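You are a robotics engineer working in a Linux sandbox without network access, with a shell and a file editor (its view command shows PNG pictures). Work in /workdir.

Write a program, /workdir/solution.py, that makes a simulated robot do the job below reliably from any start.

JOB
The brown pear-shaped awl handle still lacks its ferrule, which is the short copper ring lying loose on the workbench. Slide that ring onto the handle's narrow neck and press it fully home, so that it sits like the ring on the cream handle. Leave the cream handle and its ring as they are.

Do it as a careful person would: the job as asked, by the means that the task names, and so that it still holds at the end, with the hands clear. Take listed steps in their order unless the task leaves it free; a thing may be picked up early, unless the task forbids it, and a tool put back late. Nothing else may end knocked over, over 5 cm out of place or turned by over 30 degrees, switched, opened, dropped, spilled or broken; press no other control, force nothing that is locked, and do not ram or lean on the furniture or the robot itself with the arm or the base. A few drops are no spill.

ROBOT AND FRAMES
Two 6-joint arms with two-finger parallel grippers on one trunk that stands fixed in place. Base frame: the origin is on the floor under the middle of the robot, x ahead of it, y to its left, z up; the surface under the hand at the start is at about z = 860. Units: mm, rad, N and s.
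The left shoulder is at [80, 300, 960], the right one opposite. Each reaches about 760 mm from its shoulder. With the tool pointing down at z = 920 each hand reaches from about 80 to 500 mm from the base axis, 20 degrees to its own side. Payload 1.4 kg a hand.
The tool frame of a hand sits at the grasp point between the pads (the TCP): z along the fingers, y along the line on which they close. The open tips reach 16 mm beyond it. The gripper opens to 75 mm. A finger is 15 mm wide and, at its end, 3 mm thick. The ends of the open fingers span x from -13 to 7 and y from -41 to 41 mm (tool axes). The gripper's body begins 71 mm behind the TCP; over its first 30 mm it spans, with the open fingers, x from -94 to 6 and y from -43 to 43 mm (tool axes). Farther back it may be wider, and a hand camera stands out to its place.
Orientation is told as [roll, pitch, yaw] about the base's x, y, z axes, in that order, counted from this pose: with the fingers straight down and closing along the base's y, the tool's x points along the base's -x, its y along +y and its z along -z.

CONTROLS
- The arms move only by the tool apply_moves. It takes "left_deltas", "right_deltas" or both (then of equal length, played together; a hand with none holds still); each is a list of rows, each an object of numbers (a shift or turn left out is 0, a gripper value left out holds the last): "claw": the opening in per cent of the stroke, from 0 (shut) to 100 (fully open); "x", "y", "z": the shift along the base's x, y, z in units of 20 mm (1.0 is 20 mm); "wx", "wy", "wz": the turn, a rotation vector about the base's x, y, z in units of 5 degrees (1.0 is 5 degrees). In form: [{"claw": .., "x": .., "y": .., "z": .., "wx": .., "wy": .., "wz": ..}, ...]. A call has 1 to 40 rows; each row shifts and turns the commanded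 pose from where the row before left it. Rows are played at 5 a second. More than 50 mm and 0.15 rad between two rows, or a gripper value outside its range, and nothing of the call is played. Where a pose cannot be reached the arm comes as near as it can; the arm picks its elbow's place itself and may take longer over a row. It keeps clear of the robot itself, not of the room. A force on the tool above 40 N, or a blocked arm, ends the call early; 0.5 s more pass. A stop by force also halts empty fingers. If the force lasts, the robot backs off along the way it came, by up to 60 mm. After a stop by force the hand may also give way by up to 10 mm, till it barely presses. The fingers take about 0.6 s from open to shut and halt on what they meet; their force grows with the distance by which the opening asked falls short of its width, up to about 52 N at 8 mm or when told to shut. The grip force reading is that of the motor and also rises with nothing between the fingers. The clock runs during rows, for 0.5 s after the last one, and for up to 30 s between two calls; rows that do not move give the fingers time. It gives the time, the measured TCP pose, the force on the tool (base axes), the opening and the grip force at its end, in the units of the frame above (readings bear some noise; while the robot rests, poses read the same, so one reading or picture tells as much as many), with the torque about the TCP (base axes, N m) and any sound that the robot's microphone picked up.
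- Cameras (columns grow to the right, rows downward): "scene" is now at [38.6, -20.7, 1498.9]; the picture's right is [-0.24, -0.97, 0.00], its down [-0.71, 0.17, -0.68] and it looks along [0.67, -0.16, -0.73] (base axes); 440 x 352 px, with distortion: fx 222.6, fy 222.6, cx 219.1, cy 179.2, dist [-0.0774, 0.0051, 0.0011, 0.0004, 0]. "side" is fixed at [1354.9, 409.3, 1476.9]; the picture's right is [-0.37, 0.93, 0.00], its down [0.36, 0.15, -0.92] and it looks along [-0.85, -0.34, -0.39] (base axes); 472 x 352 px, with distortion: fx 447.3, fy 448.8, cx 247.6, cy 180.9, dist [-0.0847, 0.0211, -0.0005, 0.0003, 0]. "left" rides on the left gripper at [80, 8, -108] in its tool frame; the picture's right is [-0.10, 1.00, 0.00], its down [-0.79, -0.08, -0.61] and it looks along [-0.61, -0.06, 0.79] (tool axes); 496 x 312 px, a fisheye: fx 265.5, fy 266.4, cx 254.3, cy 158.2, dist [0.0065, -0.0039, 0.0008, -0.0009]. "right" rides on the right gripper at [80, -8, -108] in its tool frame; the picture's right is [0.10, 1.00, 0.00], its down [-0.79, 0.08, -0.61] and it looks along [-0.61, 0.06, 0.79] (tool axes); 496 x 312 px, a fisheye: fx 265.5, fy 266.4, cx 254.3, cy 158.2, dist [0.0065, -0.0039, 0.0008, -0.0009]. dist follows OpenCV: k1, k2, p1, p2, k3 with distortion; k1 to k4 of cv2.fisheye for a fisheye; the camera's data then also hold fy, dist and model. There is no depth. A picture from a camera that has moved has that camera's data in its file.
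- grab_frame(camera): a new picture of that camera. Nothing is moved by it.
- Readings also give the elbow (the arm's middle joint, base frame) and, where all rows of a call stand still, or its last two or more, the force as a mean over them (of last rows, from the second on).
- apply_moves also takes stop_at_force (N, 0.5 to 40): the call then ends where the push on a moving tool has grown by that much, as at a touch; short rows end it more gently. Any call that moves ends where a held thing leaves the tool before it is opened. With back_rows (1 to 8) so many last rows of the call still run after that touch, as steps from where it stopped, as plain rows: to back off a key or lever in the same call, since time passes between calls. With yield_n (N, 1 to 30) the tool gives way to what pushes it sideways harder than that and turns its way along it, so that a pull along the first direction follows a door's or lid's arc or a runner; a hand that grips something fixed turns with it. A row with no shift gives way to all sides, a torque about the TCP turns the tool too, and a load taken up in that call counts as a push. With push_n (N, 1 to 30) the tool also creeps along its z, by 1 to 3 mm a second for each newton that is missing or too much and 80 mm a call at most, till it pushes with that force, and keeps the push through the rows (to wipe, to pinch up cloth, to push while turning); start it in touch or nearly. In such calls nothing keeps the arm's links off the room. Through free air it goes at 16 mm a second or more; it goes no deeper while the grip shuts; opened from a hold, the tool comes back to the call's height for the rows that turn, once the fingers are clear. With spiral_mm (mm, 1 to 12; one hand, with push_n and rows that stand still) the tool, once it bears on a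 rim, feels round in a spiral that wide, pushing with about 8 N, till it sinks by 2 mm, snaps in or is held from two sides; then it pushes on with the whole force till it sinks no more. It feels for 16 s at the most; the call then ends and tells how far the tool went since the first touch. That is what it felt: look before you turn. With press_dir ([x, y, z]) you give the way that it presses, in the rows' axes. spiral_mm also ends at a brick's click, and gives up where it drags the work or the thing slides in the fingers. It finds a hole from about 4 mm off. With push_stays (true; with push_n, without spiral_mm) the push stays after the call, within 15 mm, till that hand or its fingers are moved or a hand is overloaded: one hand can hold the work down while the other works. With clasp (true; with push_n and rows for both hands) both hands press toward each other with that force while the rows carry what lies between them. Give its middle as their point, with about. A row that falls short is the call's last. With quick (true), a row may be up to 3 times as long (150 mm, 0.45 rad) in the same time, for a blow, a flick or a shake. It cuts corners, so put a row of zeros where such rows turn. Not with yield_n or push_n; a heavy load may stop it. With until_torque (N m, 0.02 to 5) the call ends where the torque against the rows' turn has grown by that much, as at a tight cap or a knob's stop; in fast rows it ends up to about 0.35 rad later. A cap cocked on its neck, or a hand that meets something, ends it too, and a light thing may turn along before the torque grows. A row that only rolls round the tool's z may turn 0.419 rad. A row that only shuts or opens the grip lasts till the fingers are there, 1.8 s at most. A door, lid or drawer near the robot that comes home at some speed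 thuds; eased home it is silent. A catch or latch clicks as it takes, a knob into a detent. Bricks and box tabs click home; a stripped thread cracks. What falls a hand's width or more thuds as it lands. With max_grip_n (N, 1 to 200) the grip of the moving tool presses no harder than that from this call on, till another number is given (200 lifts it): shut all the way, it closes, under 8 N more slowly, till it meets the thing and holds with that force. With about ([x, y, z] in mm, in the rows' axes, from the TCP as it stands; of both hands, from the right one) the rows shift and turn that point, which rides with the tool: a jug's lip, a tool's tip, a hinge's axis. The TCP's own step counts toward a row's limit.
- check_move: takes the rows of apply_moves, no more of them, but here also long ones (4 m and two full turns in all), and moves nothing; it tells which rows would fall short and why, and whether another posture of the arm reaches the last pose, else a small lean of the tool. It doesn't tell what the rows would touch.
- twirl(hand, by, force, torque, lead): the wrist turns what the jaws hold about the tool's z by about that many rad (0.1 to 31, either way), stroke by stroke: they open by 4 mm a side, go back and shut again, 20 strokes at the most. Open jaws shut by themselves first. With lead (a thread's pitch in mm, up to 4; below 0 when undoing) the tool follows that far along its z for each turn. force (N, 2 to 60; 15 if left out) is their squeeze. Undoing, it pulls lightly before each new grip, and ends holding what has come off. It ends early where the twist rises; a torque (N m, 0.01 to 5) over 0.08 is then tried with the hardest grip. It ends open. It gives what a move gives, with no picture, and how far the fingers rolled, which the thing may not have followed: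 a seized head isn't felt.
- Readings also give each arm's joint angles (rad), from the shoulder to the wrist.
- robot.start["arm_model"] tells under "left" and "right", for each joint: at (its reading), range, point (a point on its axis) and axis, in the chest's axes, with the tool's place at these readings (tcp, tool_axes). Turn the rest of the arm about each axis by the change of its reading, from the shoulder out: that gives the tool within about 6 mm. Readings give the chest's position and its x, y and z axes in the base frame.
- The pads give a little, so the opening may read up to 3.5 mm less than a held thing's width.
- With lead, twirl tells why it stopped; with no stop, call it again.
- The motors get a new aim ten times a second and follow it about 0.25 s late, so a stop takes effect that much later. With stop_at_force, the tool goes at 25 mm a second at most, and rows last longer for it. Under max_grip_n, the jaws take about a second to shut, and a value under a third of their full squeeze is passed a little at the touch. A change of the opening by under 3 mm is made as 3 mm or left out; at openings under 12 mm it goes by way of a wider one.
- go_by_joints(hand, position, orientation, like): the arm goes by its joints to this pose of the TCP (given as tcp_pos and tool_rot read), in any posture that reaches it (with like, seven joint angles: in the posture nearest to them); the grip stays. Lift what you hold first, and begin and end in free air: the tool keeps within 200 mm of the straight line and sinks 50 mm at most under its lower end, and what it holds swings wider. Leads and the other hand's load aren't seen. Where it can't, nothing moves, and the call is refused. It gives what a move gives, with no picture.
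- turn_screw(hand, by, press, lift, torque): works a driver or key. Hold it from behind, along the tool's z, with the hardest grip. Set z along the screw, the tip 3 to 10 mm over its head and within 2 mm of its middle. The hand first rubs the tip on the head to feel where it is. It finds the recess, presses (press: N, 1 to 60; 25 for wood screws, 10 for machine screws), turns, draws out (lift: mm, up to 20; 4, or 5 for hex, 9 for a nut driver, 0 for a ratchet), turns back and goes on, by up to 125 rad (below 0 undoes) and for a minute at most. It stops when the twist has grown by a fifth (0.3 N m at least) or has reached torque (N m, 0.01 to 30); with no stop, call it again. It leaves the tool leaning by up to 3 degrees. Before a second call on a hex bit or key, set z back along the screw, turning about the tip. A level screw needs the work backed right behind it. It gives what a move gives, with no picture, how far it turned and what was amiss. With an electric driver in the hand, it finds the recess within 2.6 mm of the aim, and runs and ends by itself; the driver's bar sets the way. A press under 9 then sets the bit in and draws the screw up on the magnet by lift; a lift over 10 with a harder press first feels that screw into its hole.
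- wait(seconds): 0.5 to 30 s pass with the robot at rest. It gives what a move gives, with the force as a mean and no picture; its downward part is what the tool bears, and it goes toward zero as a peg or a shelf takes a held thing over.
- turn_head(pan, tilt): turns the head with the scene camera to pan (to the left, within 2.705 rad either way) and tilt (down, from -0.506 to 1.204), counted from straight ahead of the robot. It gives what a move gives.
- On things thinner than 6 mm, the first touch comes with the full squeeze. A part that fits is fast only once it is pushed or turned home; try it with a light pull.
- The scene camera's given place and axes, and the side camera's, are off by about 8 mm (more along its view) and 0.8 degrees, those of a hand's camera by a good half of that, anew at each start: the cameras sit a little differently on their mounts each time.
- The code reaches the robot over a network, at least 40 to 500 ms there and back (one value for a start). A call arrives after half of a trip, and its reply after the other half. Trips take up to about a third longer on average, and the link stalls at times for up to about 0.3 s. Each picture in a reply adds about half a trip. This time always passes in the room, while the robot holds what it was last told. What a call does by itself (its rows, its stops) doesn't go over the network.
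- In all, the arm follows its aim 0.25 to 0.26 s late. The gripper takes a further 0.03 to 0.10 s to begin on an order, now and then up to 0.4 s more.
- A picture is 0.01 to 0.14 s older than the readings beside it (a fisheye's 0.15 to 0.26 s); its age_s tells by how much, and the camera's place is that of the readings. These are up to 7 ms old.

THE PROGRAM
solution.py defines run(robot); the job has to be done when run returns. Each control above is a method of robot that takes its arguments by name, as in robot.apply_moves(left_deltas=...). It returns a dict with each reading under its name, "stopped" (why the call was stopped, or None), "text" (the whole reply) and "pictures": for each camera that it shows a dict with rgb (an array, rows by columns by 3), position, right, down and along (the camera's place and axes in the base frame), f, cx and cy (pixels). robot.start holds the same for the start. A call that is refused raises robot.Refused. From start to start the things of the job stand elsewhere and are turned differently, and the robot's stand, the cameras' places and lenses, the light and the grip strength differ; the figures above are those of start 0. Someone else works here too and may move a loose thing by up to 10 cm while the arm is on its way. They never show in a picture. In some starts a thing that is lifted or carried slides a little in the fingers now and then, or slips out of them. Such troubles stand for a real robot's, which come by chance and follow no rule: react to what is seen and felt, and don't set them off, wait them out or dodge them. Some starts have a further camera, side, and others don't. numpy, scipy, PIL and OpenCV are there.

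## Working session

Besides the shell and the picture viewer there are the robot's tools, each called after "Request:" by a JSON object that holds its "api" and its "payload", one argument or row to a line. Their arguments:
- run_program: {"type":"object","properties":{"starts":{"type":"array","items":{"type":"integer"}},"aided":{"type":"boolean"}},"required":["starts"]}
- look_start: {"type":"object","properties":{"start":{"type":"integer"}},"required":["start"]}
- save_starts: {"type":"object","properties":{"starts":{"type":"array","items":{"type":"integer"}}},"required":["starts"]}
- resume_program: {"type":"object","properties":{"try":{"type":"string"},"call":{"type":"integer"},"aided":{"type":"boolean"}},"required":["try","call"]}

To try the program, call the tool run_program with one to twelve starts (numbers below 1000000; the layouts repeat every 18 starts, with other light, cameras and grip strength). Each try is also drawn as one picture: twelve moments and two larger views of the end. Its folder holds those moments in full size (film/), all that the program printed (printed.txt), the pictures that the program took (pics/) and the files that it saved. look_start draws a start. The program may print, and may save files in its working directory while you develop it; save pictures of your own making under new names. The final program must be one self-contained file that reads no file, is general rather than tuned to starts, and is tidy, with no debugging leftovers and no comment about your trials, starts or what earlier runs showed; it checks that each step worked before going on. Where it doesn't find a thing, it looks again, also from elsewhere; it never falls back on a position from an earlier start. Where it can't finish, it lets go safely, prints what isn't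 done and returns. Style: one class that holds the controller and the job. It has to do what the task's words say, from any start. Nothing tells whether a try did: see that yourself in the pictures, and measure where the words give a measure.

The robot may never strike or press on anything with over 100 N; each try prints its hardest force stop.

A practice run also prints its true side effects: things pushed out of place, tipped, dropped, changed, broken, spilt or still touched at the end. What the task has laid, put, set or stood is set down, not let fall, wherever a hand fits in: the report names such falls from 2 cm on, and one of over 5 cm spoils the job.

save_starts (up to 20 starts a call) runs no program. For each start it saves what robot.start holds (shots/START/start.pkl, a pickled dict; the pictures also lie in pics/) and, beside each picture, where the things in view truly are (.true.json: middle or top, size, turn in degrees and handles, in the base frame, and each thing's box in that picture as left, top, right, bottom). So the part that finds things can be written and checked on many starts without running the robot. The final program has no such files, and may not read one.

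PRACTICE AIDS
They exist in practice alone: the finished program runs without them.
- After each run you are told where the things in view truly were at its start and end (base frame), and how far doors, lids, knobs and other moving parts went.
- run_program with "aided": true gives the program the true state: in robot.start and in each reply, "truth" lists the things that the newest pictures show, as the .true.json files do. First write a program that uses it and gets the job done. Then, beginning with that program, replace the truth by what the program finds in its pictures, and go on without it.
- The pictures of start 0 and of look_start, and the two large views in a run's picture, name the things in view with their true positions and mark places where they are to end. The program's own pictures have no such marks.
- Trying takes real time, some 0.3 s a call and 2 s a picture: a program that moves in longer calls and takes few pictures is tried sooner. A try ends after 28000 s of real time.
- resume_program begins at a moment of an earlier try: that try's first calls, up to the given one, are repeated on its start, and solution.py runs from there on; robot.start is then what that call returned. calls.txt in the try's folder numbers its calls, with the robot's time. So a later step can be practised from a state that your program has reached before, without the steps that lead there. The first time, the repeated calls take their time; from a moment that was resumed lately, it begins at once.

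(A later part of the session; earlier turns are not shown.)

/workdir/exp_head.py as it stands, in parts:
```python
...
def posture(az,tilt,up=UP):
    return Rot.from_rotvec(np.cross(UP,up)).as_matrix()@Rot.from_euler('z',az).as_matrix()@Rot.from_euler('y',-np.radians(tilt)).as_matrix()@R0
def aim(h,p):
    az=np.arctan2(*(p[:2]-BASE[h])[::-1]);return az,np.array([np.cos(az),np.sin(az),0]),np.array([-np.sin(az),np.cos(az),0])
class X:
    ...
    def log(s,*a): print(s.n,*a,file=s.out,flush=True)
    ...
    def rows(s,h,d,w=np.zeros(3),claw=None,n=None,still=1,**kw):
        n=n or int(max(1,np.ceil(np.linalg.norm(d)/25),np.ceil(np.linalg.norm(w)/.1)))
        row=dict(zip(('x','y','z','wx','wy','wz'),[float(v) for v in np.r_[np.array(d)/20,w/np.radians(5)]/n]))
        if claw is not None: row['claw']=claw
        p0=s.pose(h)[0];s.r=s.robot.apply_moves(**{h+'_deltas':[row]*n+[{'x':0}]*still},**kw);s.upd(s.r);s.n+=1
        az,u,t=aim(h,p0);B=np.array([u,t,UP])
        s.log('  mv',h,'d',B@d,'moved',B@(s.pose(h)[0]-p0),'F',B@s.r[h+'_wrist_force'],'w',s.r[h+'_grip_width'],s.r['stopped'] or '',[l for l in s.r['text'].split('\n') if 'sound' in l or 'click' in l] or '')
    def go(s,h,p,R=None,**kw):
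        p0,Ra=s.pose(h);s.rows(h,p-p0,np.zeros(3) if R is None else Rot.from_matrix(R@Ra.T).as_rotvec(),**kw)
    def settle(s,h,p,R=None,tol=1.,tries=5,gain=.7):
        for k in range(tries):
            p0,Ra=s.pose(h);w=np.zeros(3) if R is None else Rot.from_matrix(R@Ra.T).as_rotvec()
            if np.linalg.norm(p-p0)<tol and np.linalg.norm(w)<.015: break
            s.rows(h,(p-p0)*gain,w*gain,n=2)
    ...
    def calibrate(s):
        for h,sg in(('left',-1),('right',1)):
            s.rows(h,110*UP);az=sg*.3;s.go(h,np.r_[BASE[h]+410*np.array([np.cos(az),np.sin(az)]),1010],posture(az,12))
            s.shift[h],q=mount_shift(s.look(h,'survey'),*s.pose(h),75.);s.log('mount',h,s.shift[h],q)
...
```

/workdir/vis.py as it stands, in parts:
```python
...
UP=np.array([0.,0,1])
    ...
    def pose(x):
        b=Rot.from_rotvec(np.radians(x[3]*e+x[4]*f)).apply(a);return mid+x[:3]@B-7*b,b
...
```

View /workdir/pics/a.png

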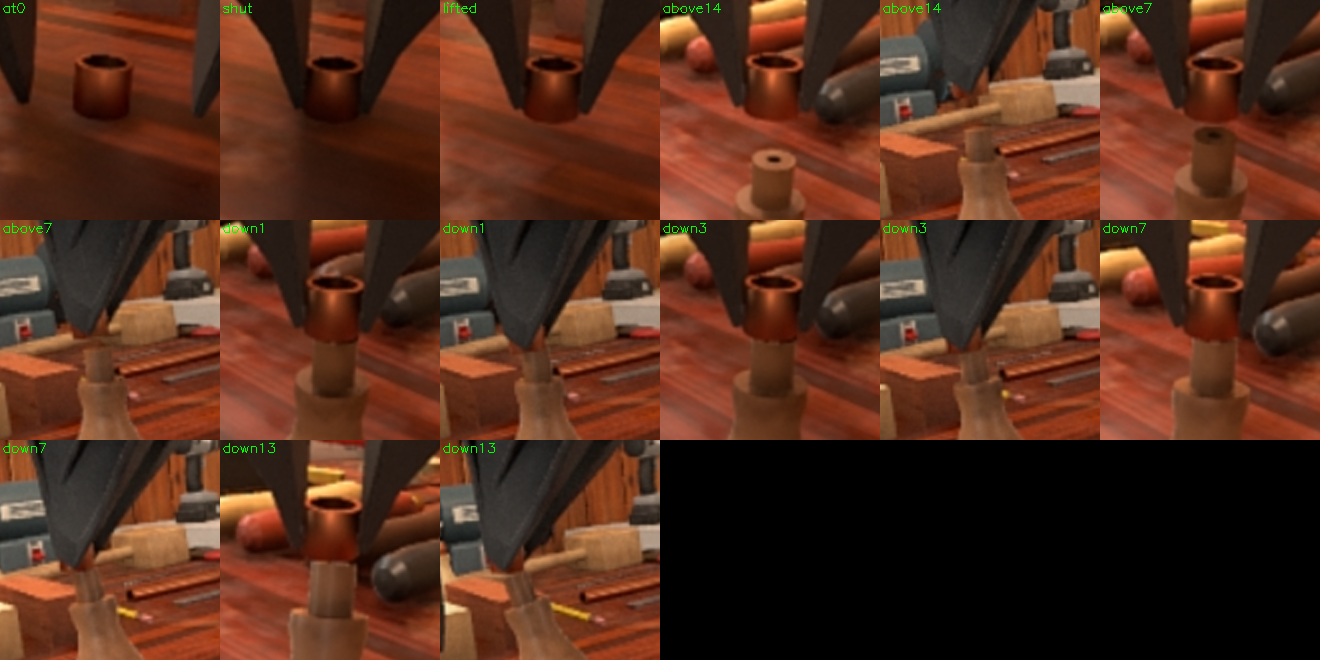

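```bash
cd /workdir && ls && wc -l *.py && cat vis.py
```

```text
common.py
dataset.py
exp1.py
exp_head.py
hfits.pkl
kin.py
pics
probe_head.py
rfits.pkl
runs
shots
show.py
solution.py
start0
t_finger.py
t_finger2.py
t_handle.py
t_profile.py
t_ring.py
t_ring2.py
tools_truth.py
vis.py
   37 common.py
    6 dataset.py
   24 exp1.py
   62 exp_head.py
   36 kin.py
   46 probe_head.py
   10 show.py
  304 solution.py
   19 t_finger.py
   41 t_finger2.py
   22 t_handle.py
   22 t_profile.py
   18 t_ring.py
   16 t_ring2.py
   11 tools_truth.py
  218 vis.py
  892 total
import numpy as np, cv2
from scipy.ndimage import gaussian_filter1d
from scipy.spatial.transform import Rotation as Rot
UP=np.array([0.,0,1])
HZ=np.array([0,2,5,9,14,19,25,31,37,43,49,55,60,63.5,66])
HR=np.array([11.5,14.4,16.6,18.1,19.15,19.3,18.8,17.35,15.2,12.5,10.55,9.8,10.5,10.7,10.35])
NECK_R,NECK_Z=6.25,80.
RING_R,BORE_R,RING_H=7.95,6.3,14.
def unit(v): return v/(np.linalg.norm(v,axis=-1,keepdims=True)+1e-12)
def project(p,P):
    d=np.asarray(P,float)-p['position']
    x,y,z=d@p['right'],d@p['down'],d@p['along'];k=p['dist']
    if p['model']=='fisheye':
        r=np.hypot(x,y)+1e-9;t=np.arctan2(r,z);s=t*t
        g=t*(1+s*(k[0]+s*(k[1]+s*(k[2]+s*k[3]))))/r
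        u,v=x*g,y*g
    else:
        a,b=x/z,y/z;s=a*a+b*b;g=1+s*(k[0]+s*(k[1]+s*k[4]))
        u=a*g+2*k[2]*a*b+k[3]*(s+2*a*a);v=b*g+k[2]*(s+2*b*b)+2*k[3]*a*b
    return np.stack([p['cx']+p['f']*u,p['cy']+p['fy']*v],-1)
def ray(p,px):
    px=np.asarray(px,float);K=np.array([[p['f'],0,p['cx']],[0,p['fy'],p['cy']],[0,0,1]])
    und=cv2.fisheye.undistortPoints if p['model']=='fisheye' else cv2.undistortPoints
    n=und(px.reshape(-1,1,2),K,np.asarray(p['dist'],float)).reshape(px.shape)
    return unit(n[...,:1]*p['right']+n[...,1:]*p['down']+p['along'])
def sample(img,px):
    s=px.shape[:-1];m=px.reshape(-1,2).astype(np.float32);n=len(m);pad=-n%1000
    m=np.vstack([m,np.zeros((pad,2),np.float32)]).reshape(-1,1000,2)
    o=cv2.remap(img,m,None,cv2.INTER_LINEAR,borderMode=cv2.BORDER_REPLICATE)
    return o.reshape(n+pad,*img.shape[2:])[:n].reshape(s+img.shape[2:])
def frame(p,c,a):
    v=c-p['position'];h=v@a;e=v-h*a;rho=np.linalg.norm(e);e=e/rho
    return h,rho,e,np.cross(a,e)
def flank(p,c,a,z,r,s):
    """silhouette points of a turned surface with radius r and slope s at heights z"""
    h,rho,e,f=frame(p,c,a);co=(s*(h+z)-r)/rho;ok=np.abs(co)<1;z,r,s,co=z[ok],r[ok],s[ok],co[ok]
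    P=[];N=[]
    for sg in(1,-1):
        d=co[:,None]*e+sg*np.sqrt(1-co*co)[:,None]*f
        P.append(c+z[:,None]*a+r[:,None]*d);N.append(unit(d-s[:,None]*a))
    return np.vstack(P),np.vstack(N)
def circle(p,c,a,z,r,n=48):
    h,rho,e,f=frame(p,c,a);t=(np.arange(n)[:,None]+.5)*2*np.pi/n
    d=np.cos(t)*e+np.sin(t)*f;P=c+z*a+r*d
    N=unit(np.cross(np.cross(a,d),P-p['position']))
    return P,N*np.sign(np.sum(N*d,1,keepdims=True))
def outer(p,c,a,P,N,radius):
    Q=P+.3*N;S=Q[:,None]+np.arange(-24,24.1,1.)[:,None]*unit(Q-p['position'])[:,None]-c
    z=S@a;ok=(np.sum(S*S,-1)-z*z>=radius(z)**2).all(1)
    return P[ok],N[ok]
def thin(p,P,N,gap):
    x=project(p,P);keep=[];free=np.ones(len(x),bool)
    for i in range(len(x)):
        if free[i]: keep.append(i);free&=np.sum((x-x[i])**2,1)>gap*gap
    return P[keep],N[keep]
def handle_radius(z): return np.where((z<0)|(z>NECK_Z),0,np.where(z>HZ[-1],NECK_R,np.interp(z,HZ,HR)))
def handle_outline(p,c,a,gap=2.5,top=NECK_Z):
    from scipy.interpolate import CubicSpline
    sp=CubicSpline(HZ,HR,bc_type='natural');z=np.r_[np.arange(0,12,.15),np.arange(12,66,.5)];zn=np.arange(66.5,NECK_Z,.5)
    parts=[flank(p,c,a,z,sp(z),sp(z,1)),flank(p,c,a,zn,0*zn+NECK_R,0*zn),circle(p,c,a,0,HR[0]),circle(p,c,a,HZ[-1],HR[-1]),circle(p,c,a,NECK_Z,NECK_R)]
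    P,N=outer(p,c,a,*map(np.vstack,zip(*parts)),handle_radius)
    ok=(P-c)@a<top+.01
    return thin(p,P[ok],N[ok],gap)
def ring_outline(p,c,a,gap=1.5):
    z=np.arange(.5,RING_H,.5)
    parts=[flank(p,c,a,z,0*z+RING_R,0*z),circle(p,c,a,0,RING_R),circle(p,c,a,RING_H,RING_R)]
    P,N=outer(p,c,a,*map(np.vstack,zip(*parts)),lambda z:np.where((z<0)|(z>RING_H),0,RING_R))
    Pb,Nb=circle(p,c,a,RING_H if (p['position']-c)@a>RING_H/2 else 0,BORE_R)
    P,N=thin(p,P,N,gap);Pb,Nb=thin(p,Pb,Nb,gap)
    return np.vstack([P,Pb]),np.vstack([N,Nb]),np.r_[np.zeros(len(P),bool),np.ones(len(Pb),bool)]
def hue(f): return np.clip((f[...,1]-f[...,2])/(np.abs(f[...,0]-f[...,2])+10),0,.7)
def image_normals(p,P,N):
    x=project(p,P);t=unit(project(p,P+.1*np.cross(N,unit(P-p['position'])))-x);n=t[:,::-1]*[1,-1]
    return x,n*np.sign(np.sum(n*(project(p,P+.1*N)-x),1,keepdims=True))
def strips(p,x,n,w,along=1.):
    d=np.arange(-w-4,w+4.01,.5);t=n[:,::-1]*[1,-1];img=p['rgb'].astype(np.float32)
    px=x[:,None]+d[:,None]*n[:,None]
    return d,sum(sample(img,px+k*along*t[:,None]) for k in(-1,0,1))/3
MIX=np.array([[.33,.33,.33],[1.,-1,0],[0,1,-1]])
def edges(F,sig):
    """edge strength across strips of colour"""
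    g=gaussian_filter1d(F,2*sig,1,order=1)*5*sig;m=gaussian_filter1d(F,2*sig+4,1)+10
    l=g/m
    e=np.sqrt(np.mean(l,-1)**2+6*(l[...,0]-l[...,1])**2+6*(l[...,1]-l[...,2])**2)
    return e,l
def jac(p,P,n,mid,a):
    h,rho,e,f=frame(p,mid,a);x=project(p,P)
    D=[np.broadcast_to(v,P.shape) for v in np.eye(3)]+[np.cross(v,P-mid) *np.pi/180 for v in(e,f)]
    return np.stack([np.sum((project(p,P+.1*d)-x)*n,1)*10 for d in D],1),np.array([e,f])
def lookup(S,d,off):
    k=np.clip((off-d[0])*2,0,len(d)-1.001);i=k.astype(int);fr=k-i;r=np.arange(len(S))
    return S[r,i]*(1-fr)+S[r,i+1]*fr
def fit(p,kind,c,a,sig_pos=10.,sig_ang=4.,stages=((8,1.5),(4,1.),(2,.8),(1.5,.8)),mask=None,top=NECK_Z,a0=None,dbg=None):
    c0=c.copy();a0=a.copy() if a0 is None else a0;half=40. if kind=='handle' else 7.;mid0=c+half*a;rng=np.random.default_rng(0)
    H,W=p['rgb'].shape[:2]
    for w,sig in stages:
        if kind=='handle': P,N=handle_outline(p,c,a,top=top);bore=np.zeros(len(P),bool)
        else: P,N,bore=ring_outline(p,c,a)
        x,n=image_normals(p,P,N);ok=(x>3).all(1)&(x<[W-4,H-4]).all(1)
        if mask is not None: ok&=sample(mask,x)<.5
        if ok.sum()<12: return None
        P,x,n,bore=P[ok],x[ok],n[ok],bore[ok]
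        d,F=strips(p,x,n,w);e,l=edges(F,sig)
        if kind=='ring': e=np.where(bore[:,None],np.maximum(l.mean(-1),0),e)
        S=e/(e+.3)
        if kind=='handle' and w>3:
            hg=-gaussian_filter1d(hue(F),2*sig,1,order=1)*5*sig;S=S+.7*np.clip(hg,0,None)/(np.abs(hg)+.1)
        mid=c+half*a;J,ax=jac(p,P,n,mid,a)
        prior=np.r_[[1/sig_pos]*3,[1/sig_ang]*2];now=np.r_[mid-mid0,ax@np.degrees(np.cross(a0,a))]
        A=J.T@J/len(J)+np.diag(prior**2)*(w/2)**2;Lc=np.linalg.cholesky(np.linalg.inv(A))
        best=np.zeros(5);sc=w*.45
        for it in range(7):
            C=best+sc*rng.normal(size=(1500 if it<2 else 400,5))@Lc.T;C[0]=best
            v=lookup(S,d,C@J.T).sum(1)-.5*.3*np.sum(((now+C)*prior)**2,1)
            best=C[v.argmax()];sc*=.5
        a=Rot.from_rotvec(np.radians(best[3:]@ax)).apply(a);c=mid+best[:3]-half*a
    off=J@best;s0=lookup(S,d,off);side=.5*(lookup(S,d,off+2.5)+lookup(S,d,off-2.5))
    out=dict(c=c,a=a,q=float(np.mean(s0-side)),s=float(s0.mean()),n=len(P))
    if dbg is not None: dbg.update(P=P,x=x,n=n,S=S,d=d,off=off,J=J,bore=bore,e=e)
    return out
def handle_score(p,C,hu):
    """how well an upright handle with its foot at each C explains the hue"""
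    v=unit(C+40*UP-p['position']);f=unit(np.cross(v,UP));u=np.cross(f,v)
    z=np.array([8,15,22,29,36,43,50,57,63.]);r=np.interp(z,HZ,HR);M=C[:,None]+z[:,None]*UP
    g=lambda Q:sample(hu,project(p,Q))
    mid=g(M);out=[]
    for sg in(1,-1):
        i=g(M+sg*(r-3.5)[:,None]*f[:,None]);o=g(M+sg*(r+4.5)[:,None]*f[:,None]);out.append(np.minimum(i,mid)-o)
    b=C+17*UP
    for an in(-.7,0,.7):
        dd=-np.cos(an)*u+np.sin(an)*f;out.append((g(b+14*dd)-g(b+24*dd))[:,None])
    D=np.clip(np.hstack(out),-.05,.12)
    return D.mean(1)-.35*D.std(1)-.4*mid.std(1)
from scipy.optimize import least_squares
def ring_score(p,C,lum):
    t=np.arange(12)*np.pi/6;d=np.stack([np.cos(t),np.sin(t),0*t],1)
    g=lambda Q:sample(lum,project(p,Q))
    inner=g(C[:,None]+np.vstack([d[::2]*3.6,0*d[:1]]));rim=g(C[:,None]+d*7.6)
    return np.sort(rim,1)[:,:8].mean(1)-np.sort(inner,1)[:,2:].mean(1)
GAMMA=1.
def ring_photo(p,c,a,a0=None,sig_ang=4.,dims=None,dbg=None,sig=.9):
    """fit a drawn, blurred ring to the picture"""
    a0=a if a0 is None else a0;mid=c+7*a;D=np.linalg.norm(mid-p['position']);k=p['f']/D;x0=project(p,mid)
    h=int(10.6*k+4);xs=np.arange(-h,h+1)+int(round(x0[0]));ys=np.arange(-h,h+1)+int(round(x0[1]));H,W=p['rgb'].shape[:2]
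    px=np.stack(np.meshgrid(xs,ys),-1).astype(float);img=sample(p['rgb'].astype(np.float32),px)
    img=255*(img/255)**GAMMA
    m=2;n=2*h+1;g=(np.arange(n*m)+.5)/m-.5
    V=ray(p,np.stack(np.meshgrid(xs[0]+g,ys[0]+g),-1)).astype(np.float32)
    w0=(px>=0).all(-1)&(px<[W,H]).all(-1)
    U=(px-x0)/h;poly=np.stack([1+0*U[...,0],U[...,0],U[...,1],U[...,0]**2,U[...,0]*U[...,1],U[...,1]**2],-1)
    hh,rho,e,f=frame(p,mid,a);v=unit(mid-p['position']);B=np.array([f,np.cross(v,f),v])
    def pose(x):
        b=Rot.from_rotvec(np.radians(x[3]*e+x[4]*f)).apply(a);return mid+x[:3]@B-7*b,b
    def step(val):
        gy,gx=np.gradient(val);return np.clip(.5-val/(np.hypot(gx,gy)+1e-6)/1.5,0,1)
    def basis(x):
        cc,b=pose(x);ro,ri,ht=(RING_R,BORE_R,RING_H) if dims is None else dims
        o=p['position']-cc;oz=o@b;e1=unit(oz*b-o);e2=np.cross(b,e1);d=-(o@e1)
        vx,vy,vz=V@e1,V@e2,V@b;s=np.hypot(vx,vy);side=d*vy/s;fwd=d*vx/s
        slope=np.minimum(vz/s,-1e-3);ut=np.clip((ht-oz)/slope-fwd,-60,60);ub=np.clip(-oz/slope-fwd,-60,60)
        rt=np.hypot(side,ut);rs=np.hypot(side,np.clip(0,ut,ub))
        top,bore,body=step(rt-ro),step(rt-ri),step(rs-ro);rim=top-bore;wall=np.maximum(body-top,0)
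        t=np.clip(side/ro,-1,1);hz=np.clip((oz+slope*(fwd-ro*np.sqrt(1-t*t)))/ht,0,1)
        L=[1-top-wall,bore,rim,rim*t,rim*ut/ro]
        for kn in np.linspace(-1,1,5):
            hat=wall*np.maximum(0,1-2*np.abs(t-kn));L+=[hat*hz**2,hat*(1-hz**2)]
        L=np.stack(L,-1).astype(np.float32);L=cv2.GaussianBlur(L,(0,0),m*max(x[5],.2))
        L=L.reshape(n,m,n,m,-1).mean((1,3))
        return np.concatenate([L[...,:1]*poly,L[...,1:]],-1).reshape(n*n,-1),rs[::m,::m].ravel()
    x=np.array([0,0,0,0,0,sig]);Y=img.reshape(-1,3);A,rs=basis(x);w1=w0.ravel()*np.clip((RING_R+1+3/k-rs)*k,0,1);w=w1
    def res(x):
        A=basis(x)[0]*w[:,None];co=np.linalg.solve(A.T@A+1e-2*np.eye(A.shape[1]),A.T@(Y*w[:,None]));return A@co-Y*w[:,None]
    def prior(x): return np.r_[np.degrees(np.cross(a0,pose(x)[1]))/sig_ang,(x[5]-.9)/.5]
    steps=np.array([.1,.1,.02*D,1,1,.05])*.5
    for it in range(9):
        r=res(x)
        if it in(2,4):
            er=np.linalg.norm(r,axis=1)/np.maximum(w,1e-3);s=np.median(er[w1>.5])*2.5;w=w1/np.sqrt(1+(er/s)**2);r=res(x)
        s=np.sqrt(np.sum(r**2)/np.sum(w**2)/3)*3
        full=lambda r,x:np.r_[r.ravel()/s,prior(x)];r0=full(r,x)
        J=np.stack([(full(res(x+dx),x+dx)-r0)/dx.sum() for dx in np.diag(steps)],1)
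        dx=-np.linalg.solve(J.T@J+1e-6*np.eye(6),J.T@r0);x=x+dx/max(1,np.max(np.abs(dx)/[1,1,.06*D,4,4,.3]))
    cc,b=pose(x);r=res(x)
    if dbg is not None:
        A=basis(x)[0];Aw=A*w[:,None];co=np.linalg.solve(Aw.T@Aw+1e-2*np.eye(A.shape[1]),Aw.T@(Y*w[:,None]));dbg['im']=np.clip(np.hstack([img,(A@co).reshape(n,n,3)]),0,255).astype(np.uint8)
    Pw=poly.reshape(-1,6)*w[:,None];Yw=Y*w[:,None];base=Yw-Pw@np.linalg.lstsq(Pw,Yw,rcond=None)[0]
    return dict(c=cc,a=b,blur=x[5],q=1-np.sum(r**2)/np.sum(base**2),rms=s/3,cov=np.sqrt(np.diag(np.linalg.inv(J.T@J))))
def finger_outline(w):
    zf=np.arange(-32,12.1,2);zo=np.arange(-43,12.1,1.5);P=[];T=[];N=[]
    for sg in(1,-1):
        P+=[[np.interp(z,[-32,12],[-38.2,-7.6]),sg*w/2,z] for z in zf];T+=[[.57,0,.82]]*len(zf);N+=[[-.8,0,.6]]*len(zf)
        P+=[[6.8,sg*(w/2+np.interp(z,[-41,-26,-11,4,16],[19.2,12.8,6.7,4.1,1.2])),z] for z in zo];T+=[[0,-sg*.3,.95]]*len(zo);N+=[[0,sg*.95,.3]]*len(zo)
        P+=[[5.5,sg*(w/2+y),16] for y in(-.5,0,.5)];T+=[[0,1,0]]*3;N+=[[.8,0,.6]]*3
    return np.array(P),np.array(T,float),np.array(N,float)
def mount_shift(p,pos,R,w):
    P,T,N=finger_outline(w);P,T,N=P@R.T+pos,T@R.T,N@R.T;rng=np.random.default_rng(0);tot=np.zeros(3)
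    for wd,sig in((16,2.),(5,1.),(2,.8)):
        Q=P-tot;x=project(p,Q);n=unit(project(p,Q+.1*T)-x)[:,::-1]*[1,-1];d,F=strips(p,x,n,wd)
        g=gaussian_filter1d(F,2*sig,1,order=1)*5*sig;e=np.sqrt(np.mean(g,-1)**2+3*(g[...,0]-g[...,1])**2);S=e/(e+30)
        J=np.stack([np.sum((project(p,Q+.1*v)-x)*n,1)*10 for v in np.eye(3)],1)
        L=np.linalg.cholesky(np.linalg.inv(J.T@J/len(J)));best=np.zeros(3);sc=wd*.4
        for it in range(7):
            C=best+sc*rng.normal(size=(800,3))@L.T;C[0]=best;best=C[lookup(S,d,C@J.T).sum(1).argmax()];sc*=.5
        tot-=best
    return R.T@tot,lookup(S,d,J@best).mean()
def cone(p,c,ang=7,scales=(.87,1,1.15),step=1.5):
    v=c-p['position'];D=np.linalg.norm(v);f=unit(np.cross(v,UP));u=unit(np.cross(f,v));k=D*np.radians(ang)
    g=np.arange(-k,k,step);A,B=[m.reshape(-1,1) for m in np.meshgrid(g,g)]
    return np.vstack([p['position']+(v+A*f+B*u)*s for s in scales])
def finger_mask(p,pos,R,w,grow=2):
    m=np.zeros(p['rgb'].shape[:2],np.uint8)
    for sg in(1,-1):
        prof=[(16,-5,1.5),(4,-13.5,4.1),(-11,-24,6.7),(-26,-34,12.8),(-41,-45,19.2),(-62,-60,29)]
        for (z0,x0,t0),(z1,x1,t1) in zip(prof,prof[1:]):
            Q=np.array([[x,sg*(w/2+y),z] for z,xf,t in((z0,x0,t0),(z1,x1,t1)) for x,y in((xf,0),(6.8,0),(6.8,t))])
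            cv2.fillConvexPoly(m,cv2.convexHull(np.round(project(p,Q@R.T+pos)).astype(np.int32)),1)
    m[int(project(p,np.array([-47,0,-44.])@R.T+pos)[1]):]=1
    return cv2.dilate(m,np.ones((2*grow+1,)*2,np.uint8)).astype(np.float32)
```

```bash
cd /workdir && cat exp_head.py exp1.py && cat common.py show.py dataset.py
```

```text
import pickle
np.set_printoptions(suppress=True,precision=1,linewidth=200)
R0=np.diag([-1.,1,-1])
BASE={'left':np.array([60.,300]),'right':np.array([60.,-300])}
TIP=np.array([5.,0,15.5])
def posture(az,tilt,up=UP):
    return Rot.from_rotvec(np.cross(UP,up)).as_matrix()@Rot.from_euler('z',az).as_matrix()@Rot.from_euler('y',-np.radians(tilt)).as_matrix()@R0
def aim(h,p):
    az=np.arctan2(*(p[:2]-BASE[h])[::-1]);return az,np.array([np.cos(az),np.sin(az),0]),np.array([-np.sin(az),np.cos(az),0])
class X:
    def __init__(s,robot):
        s.robot=robot;s.r=robot.start;s.shift={h:np.zeros(3) for h in BASE};s.D=[];s.T={};s.out=open('log.txt','w');s.n=0;s.upd(s.r)
    def log(s,*a): print(s.n,*a,file=s.out,flush=True)
    def upd(s,r):
        for t in r.get('truth',[]):
            if t['name']=='walnut awl handle': s.T['handle']=np.array(t['centre']);s.T['htilt']=t['tilt']
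            if t['name']=='copper ferrule' and t['centre'][0]<780: s.T['ring']=np.array(t['centre']);s.T['rtilt']=t['tilt']
    def pose(s,h): return np.array(s.r[h+'_tcp_pos']),Rot.from_euler('xyz',s.r[h+'_tool_rot']).as_matrix()@R0
    def rows(s,h,d,w=np.zeros(3),claw=None,n=None,still=1,**kw):
        n=n or int(max(1,np.ceil(np.linalg.norm(d)/25),np.ceil(np.linalg.norm(w)/.1)))
        row=dict(zip(('x','y','z','wx','wy','wz'),[float(v) for v in np.r_[np.array(d)/20,w/np.radians(5)]/n]))
        if claw is not None: row['claw']=claw
        p0=s.pose(h)[0];s.r=s.robot.apply_moves(**{h+'_deltas':[row]*n+[{'x':0}]*still},**kw);s.upd(s.r);s.n+=1
        az,u,t=aim(h,p0);B=np.array([u,t,UP])
        s.log('  mv',h,'d',B@d,'moved',B@(s.pose(h)[0]-p0),'F',B@s.r[h+'_wrist_force'],'w',s.r[h+'_grip_width'],s.r['stopped'] or '',[l for l in s.r['text'].split('\n') if 'sound' in l or 'click' in l] or '')
    def go(s,h,p,R=None,**kw):
        p0,Ra=s.pose(h);s.rows(h,p-p0,np.zeros(3) if R is None else Rot.from_matrix(R@Ra.T).as_rotvec(),**kw)
    def settle(s,h,p,R=None,tol=1.,tries=5,gain=.7):
        for k in range(tries):
            p0,Ra=s.pose(h);w=np.zeros(3) if R is None else Rot.from_matrix(R@Ra.T).as_rotvec()
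            if np.linalg.norm(p-p0)<tol and np.linalg.norm(w)<.015: break
            s.rows(h,(p-p0)*gain,w*gain,n=2)
    def look(s,h,tag=''):
        g=s.robot.grab_frame(camera=h);s.upd(g);p=g['pictures'][h];s.n+=1
        if h in BASE: p['position']=p['position']+s.pose(h)[1]@s.shift[h]
        s.D.append(dict(tag=tag,cam=h,pic=p,T=dict(s.T),pose=s.pose(h) if h in BASE else None,width=s.r.get(h+'_grip_width'),n=s.n));return p
    def save(s): pickle.dump(s.D,open('data.pkl','wb'))
    def mask(s,h,p): return finger_mask(p,*s.pose(h),s.r[h+'_grip_width'])
    def see_ring(s,h,c,up,ang,tag):
        p=s.look(h,tag);lum=np.log(cv2.GaussianBlur(p['rgb'].astype(np.float32),(0,0),.6)@np.float32([.6,.3,.1])+10)
        C=cone(p,c+14*UP,ang,step=1.);sc=ring_score(p,C,lum)-9*sample(s.mask(h,p),project(p,C));c=C[sc.argmax()]
        c=p['position']+unit(c-p['position'])*np.linalg.norm(C[len(C)//2]-p['position'])-14*up
        r=ring_photo(p,c,up);r=ring_photo(p,r['c'],r['a'],up);s.log('ring',tag,r['c'],np.degrees(r['a'][:2]),round(r['q'],3),s.T['ring']);return r['c'],r['a']
    def see_handle(s,h,c,up,tag,search=True,top=80,extra=None):
        p=s.look(h,tag);m=s.mask(h,p)
        if extra is not None: cv2.fillConvexPoly(m,cv2.convexHull(np.round(project(p,extra)).astype(np.int32)),1)
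        if search:
            hu=hue(cv2.GaussianBlur(p['rgb'].astype(np.float32),(0,0),1));C=cone(p,c+40*UP)-40*UP;c=C[handle_score(p,C,hu).argmax()]
        r=fit(p,'handle',c,up,sig_pos=10,mask=m,top=top);s.log('handle',tag,r['c'],np.degrees(r['a'][:2]),round(r['q'],3),s.T['handle'],s.T['htilt']);return r['c'],r['a']
    def calibrate(s):
        for h,sg in(('left',-1),('right',1)):
            s.rows(h,110*UP);az=sg*.3;s.go(h,np.r_[BASE[h]+410*np.array([np.cos(az),np.sin(az)]),1010],posture(az,12))
            s.shift[h],q=mount_shift(s.look(h,'survey'),*s.pose(h),75.);s.log('mount',h,s.shift[h],q)
    def pick(s,tilt,gap=4.):
        h='right';c=s.T['ring']-7*UP;az,u,t=aim(h,c);up=UP
        s.go(h,c+125*UP-60*u,posture(az,tilt-10),claw=60);c,a=s.see_ring(h,c,up,8,'far');up=unit(up+2*a)
        for height in(50,18,6,0):
            R=posture(az,tilt,up);p=c+(gap+height)*up-2.5*u-R@TIP
            s.go(h,p+2*UP*(height<10),R);s.settle(h,p,R,tol=2 if height>10 else 1.);c,a=s.see_ring(h,c,up,5 if height>20 else 2,f'at{height}');up=unit(up+2*a)
        s.rows(h,np.zeros(3),claw=0,still=4);s.look(h,'shut')
        pos,R=s.pose(h);s.held=R.T@(c-pos)*[1,0,1];s.axis=unit(R.T@up*[1,0,1]);s.log('held',s.held,np.degrees(np.arctan2(-s.axis[0],-s.axis[2])))
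        s.rows(h,25*UP,n=3);s.look(h,'lifted');return up
def run(robot):
    s=X(robot);s.calibrate();h='right';tilt=38
    up=s.pick(tilt)
    c=s.T['handle']-40*UP;az,u,t=aim(h,c)
    s.rows(h,85*UP)
    R=posture(az,tilt,up);s.go(h,c+115*UP-45*u-R@s.held,R)
    c,a=s.see_handle(h,c,up,'back');up=a
    azl,ul,tl=aim('left',c);s.go('left',s.T['handle']+45*UP-110*ul,posture(azl,42))
    def ring():
        pos,R=s.pose(h);return pos+R@s.held,R@s.axis
    def blob():
        b,x=ring();return np.vstack([circle(dict(position=b+[9,0,0]),b,x,z,10.,12)[0] for z in(-1,15)])
    for height in(14,7):
        R=posture(az,tilt,up);R=Rot.from_rotvec(np.cross(R@s.axis,up)).as_matrix()@R
        p=c+(80+height)*up-R@s.held;s.go(h,p+3*UP,R);s.settle(h,p,R)
        c,a=s.see_handle(h,c,up,f'above{height}',False,extra=blob());up=unit(up+a);s.look('left',f'above{height}')
        s.log('offset',np.array([u,t,UP])@(ring()[0]-c-80*a),'true',np.array([u,t,UP])@(s.T['ring']-s.T['handle']-[0,0,47]),s.T['rtilt'])
    for k in range(14):
        e=c+80*a-ring()[0];e-=up*(e@up)
        s.rows(h,-2.5*up+e*.6*(k<3),n=2)
        c,a=s.see_handle(h,c,up,f'down{k}',False,extra=blob())
        if k%2: s.look('left',f'down{k}')
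        s.log('offset',np.array([u,t,UP])@(ring()[0]-c-80*a),'true',np.array([u,t,UP])@(s.T['ring']-s.T['handle']-[0,0,47]),s.T['rtilt'],s.T['htilt'])
    s.save()
import json,glob,pickle,sys
import numpy as np, cv2
from PIL import Image, ImageDraw
def load(s): return pickle.load(open(f'/workdir/shots/{s}/start.pkl','rb'))
def truth(s):
    th={}
    for f in glob.glob(f'/workdir/shots/{s}/pics/*.true.json'):
        for t in json.load(open(f))['things']:
            th.setdefault(t['name'],t)
    return th
def project(p,P):
    P=np.asarray(P,float)
    d=P-np.asarray(p['position'])
    x=d@np.asarray(p['right']);y=d@np.asarray(p['down']);z=d@np.asarray(p['along'])
    k=p['dist']
    if p['model']=='fisheye':
        r=np.hypot(x,y)+1e-12; t=np.arctan2(r,z); td=t*(1+k[0]*t**2+k[1]*t**4+k[2]*t**6+k[3]*t**8)
        u=x/r*td; v=y/r*td
    else:
        a=x/z;b=y/z;r2=a*a+b*b;g=1+k[0]*r2+k[1]*r2*r2+k[4]*r2**3
        u=a*g+2*k[2]*a*b+k[3]*(r2+2*a*a); v=b*g+k[2]*(r2+2*b*b)+2*k[3]*a*b
    return np.stack([p['cx']+p['f']*u,p['cy']+p['fy']*v],-1)
def crop(img,c,h,z):
    M=np.array([[z,0,z*(h-c[0])],[0,z,z*(h-c[1])]],float)
    return cv2.warpAffine(img,M,(int(2*h*z),int(2*h*z)),flags=cv2.INTER_CUBIC)
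def sheet(ims,n,path):
    h=max(i.shape[0] for i in ims);w=max(i.shape[1] for i in ims)
    W=np.zeros((h*((len(ims)+n-1)//n),w*n,3),np.uint8)
    for k,i in enumerate(ims):
        if i.ndim==2:i=np.stack([i]*3,-1)
        W[h*(k//n):h*(k//n)+i.shape[0],w*(k%n):w*(k%n)+i.shape[1]]=i
    Image.fromarray(W).save(path)
def loadpic(path):
    p=json.load(open(path.replace('.png','.json')))
    for k in ('position','right','down','along','dist'): p[k]=np.array(p[k],float)
    p['rgb']=np.array(Image.open(path).convert('RGB'))
    return p
import sys
from common import *
d=sys.argv[1];sel=sys.argv[2].split(',');h=int(sys.argv[3]) if len(sys.argv)>3 else 55
ims=[]
for x in pickle.load(open(d+'/data.pkl','rb')):
    if x['tag'] in sel or sel==['all']:
        p=x['pic'];pos,R=x['pose']
        c=project(p,pos+R@[5,0,15.5]) if x['cam']=='right' else project(p,x['T']['handle']+[0,0,35])
        im=crop(p['rgb'],c,h,110/h)[::-1,::-1].copy();cv2.putText(im,x['tag'],(2,12),0,.45,(0,255,0));ims.append(im)
sheet(ims,6,'pics/a.png')
import pickle,glob
def items(tags=None):
    for f in sorted(glob.glob('/workdir/runs/005_start*/data.pkl')):
        s=int(f.split('start')[1].split('/')[0])
        for d in pickle.load(open(f,'rb')):
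            if tags is None or d['tag'] in tags: d['s']=s;yield d
```

```bash
cd /workdir && cat > exp2.py <<'EOF'
def run(robot):
    s=X(robot);s.calibrate();h='right';tilt=38
    np.set_printoptions(precision=2)
    c=s.T['handle']-40*UP;az,u,t=aim(h,c)
    s.go(h,c+130*UP,posture(az,tilt));s.settle(h,c+130*UP,posture(az,tilt))
    B=np.array([u,t,UP]);p0=s.pose(h)[0]
    for D,n in((20,4),(20,10),(10,5),(20,2)):
        s.log('stroke',D,n)
        for k in range(12):
            d=np.zeros(3) if k<4 else .5*u if k<8 else .5*t
            s.rows(h,D*UP+d,n=2);a=s.pose(h)[0];s.rows(h,-D*UP,n=n)
            s.log('END',k,B@(a-p0),B@(s.pose(h)[0]-p0),np.array(s.r['right_joint angles'])*1000)
EOF
cat vis.py exp_head.py exp2.py > solution.py
```

```text
(no output)
```

Request:
{"api": "run_program", "payload": {
  "starts": [10],
  "aided": true
}}

```text
start 10: the program ran to its end; ended at 194 s after 108 calls; force stops 0; side effects: none; picture: runs/007_start10/film.png
truly, at the start (base frame, mm): walnut awl handle middle [489.0, 62.0, 900.0], turned 56.0 degrees; copper ferrule middle [530.0, -50.0, 867.0], turned -90.0 degrees; caliper slider middle [706.0, -291.0, 864.0], slid to -0.0 (shut 0.0, open 120.0); sliding caliper middle [714.0, -230.0, 863.0], turned 90.0 degrees; half-inch copper pipe middle [765.0, -245.0, 868.0], turned -89.0 degrees; speed dial middle [682.0, 544.0, 967.0], turned to 0.0 degrees (shut 0.0, open 270.0); pencil middle [750.0, -80.0, 864.0], turned -5.0 degrees; lathe switch middle [687.0, 592.0, 965.0], turned to -16.0 degrees (shut -16.0, open 16.0); maple blank middle [750.0, 70.0, 880.0], turned 2.0 degrees; steel awl shaft middle [819.0, -220.0, 862.0], turned 0.0 degrees; spindle gouge middle [861.0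, 287.0, 877.0], turned -1.0 degrees
truly, at the end (base frame, mm): walnut awl handle middle [489.0, 62.0, 900.0], turned 56.0 degrees; copper ferrule middle [530.0, -50.0, 867.0], turned -90.0 degrees; maple blank middle [750.0, 70.0, 880.0], turned 2.0 degrees; cherry blank middle [755.0, -5.0, 880.0], turned -3.0 degrees; pencil middle [750.0, -80.0, 864.0], turned -5.0 degrees; speed dial middle [682.0, 544.0, 967.0], turned to 0.0 degrees (shut 0.0, open 270.0); sliding caliper middle [714.0, -230.0, 863.0], turned 90.0 degrees; spindle gouge middle [861.0, 287.0, 877.0], turned -1.0 degrees; parting tool middle [861.0, 219.0, 877.0], turned 1.0 degrees; round-nose scraper middle [861.0, 151.0, 877.0], turned -2.0 degrees; half-inch copper pipe middle [765.0, -245.0, 868.0], turned -89.0 degrees; caliper slider middle [706.0, -291.0, 864.0], slid to -0.0 (shut 0.0, open 120.0); copper ferrule middle [910.0, -10.0, 933.0], turned -90.0 degrees; maple awl handle middle [910.0, -10.0, 900.0], turned -90.0 degrees; lathe switch middle [687.0, 592.0, 965.0], turned to -16.0 degrees (shut -16.0, open 16.0); steel awl shaft middle [819.0, -220.0, 862.0], turned 0.0 degrees
truly, parts that move: caliper slider slides from 0 (shut) to 120 (open) mm: -0 at the start, -0 to -0 on the way, -0 at the end; speed dial turns from 0 (shut) to 270 (open) degrees: 0 at the start, 0 to 0 on the way, 0 at the end; lathe switch turns from -16 (shut) to 16 (open) degrees: -16 at the start, -16 to -16 on the way, -16 at the end
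```

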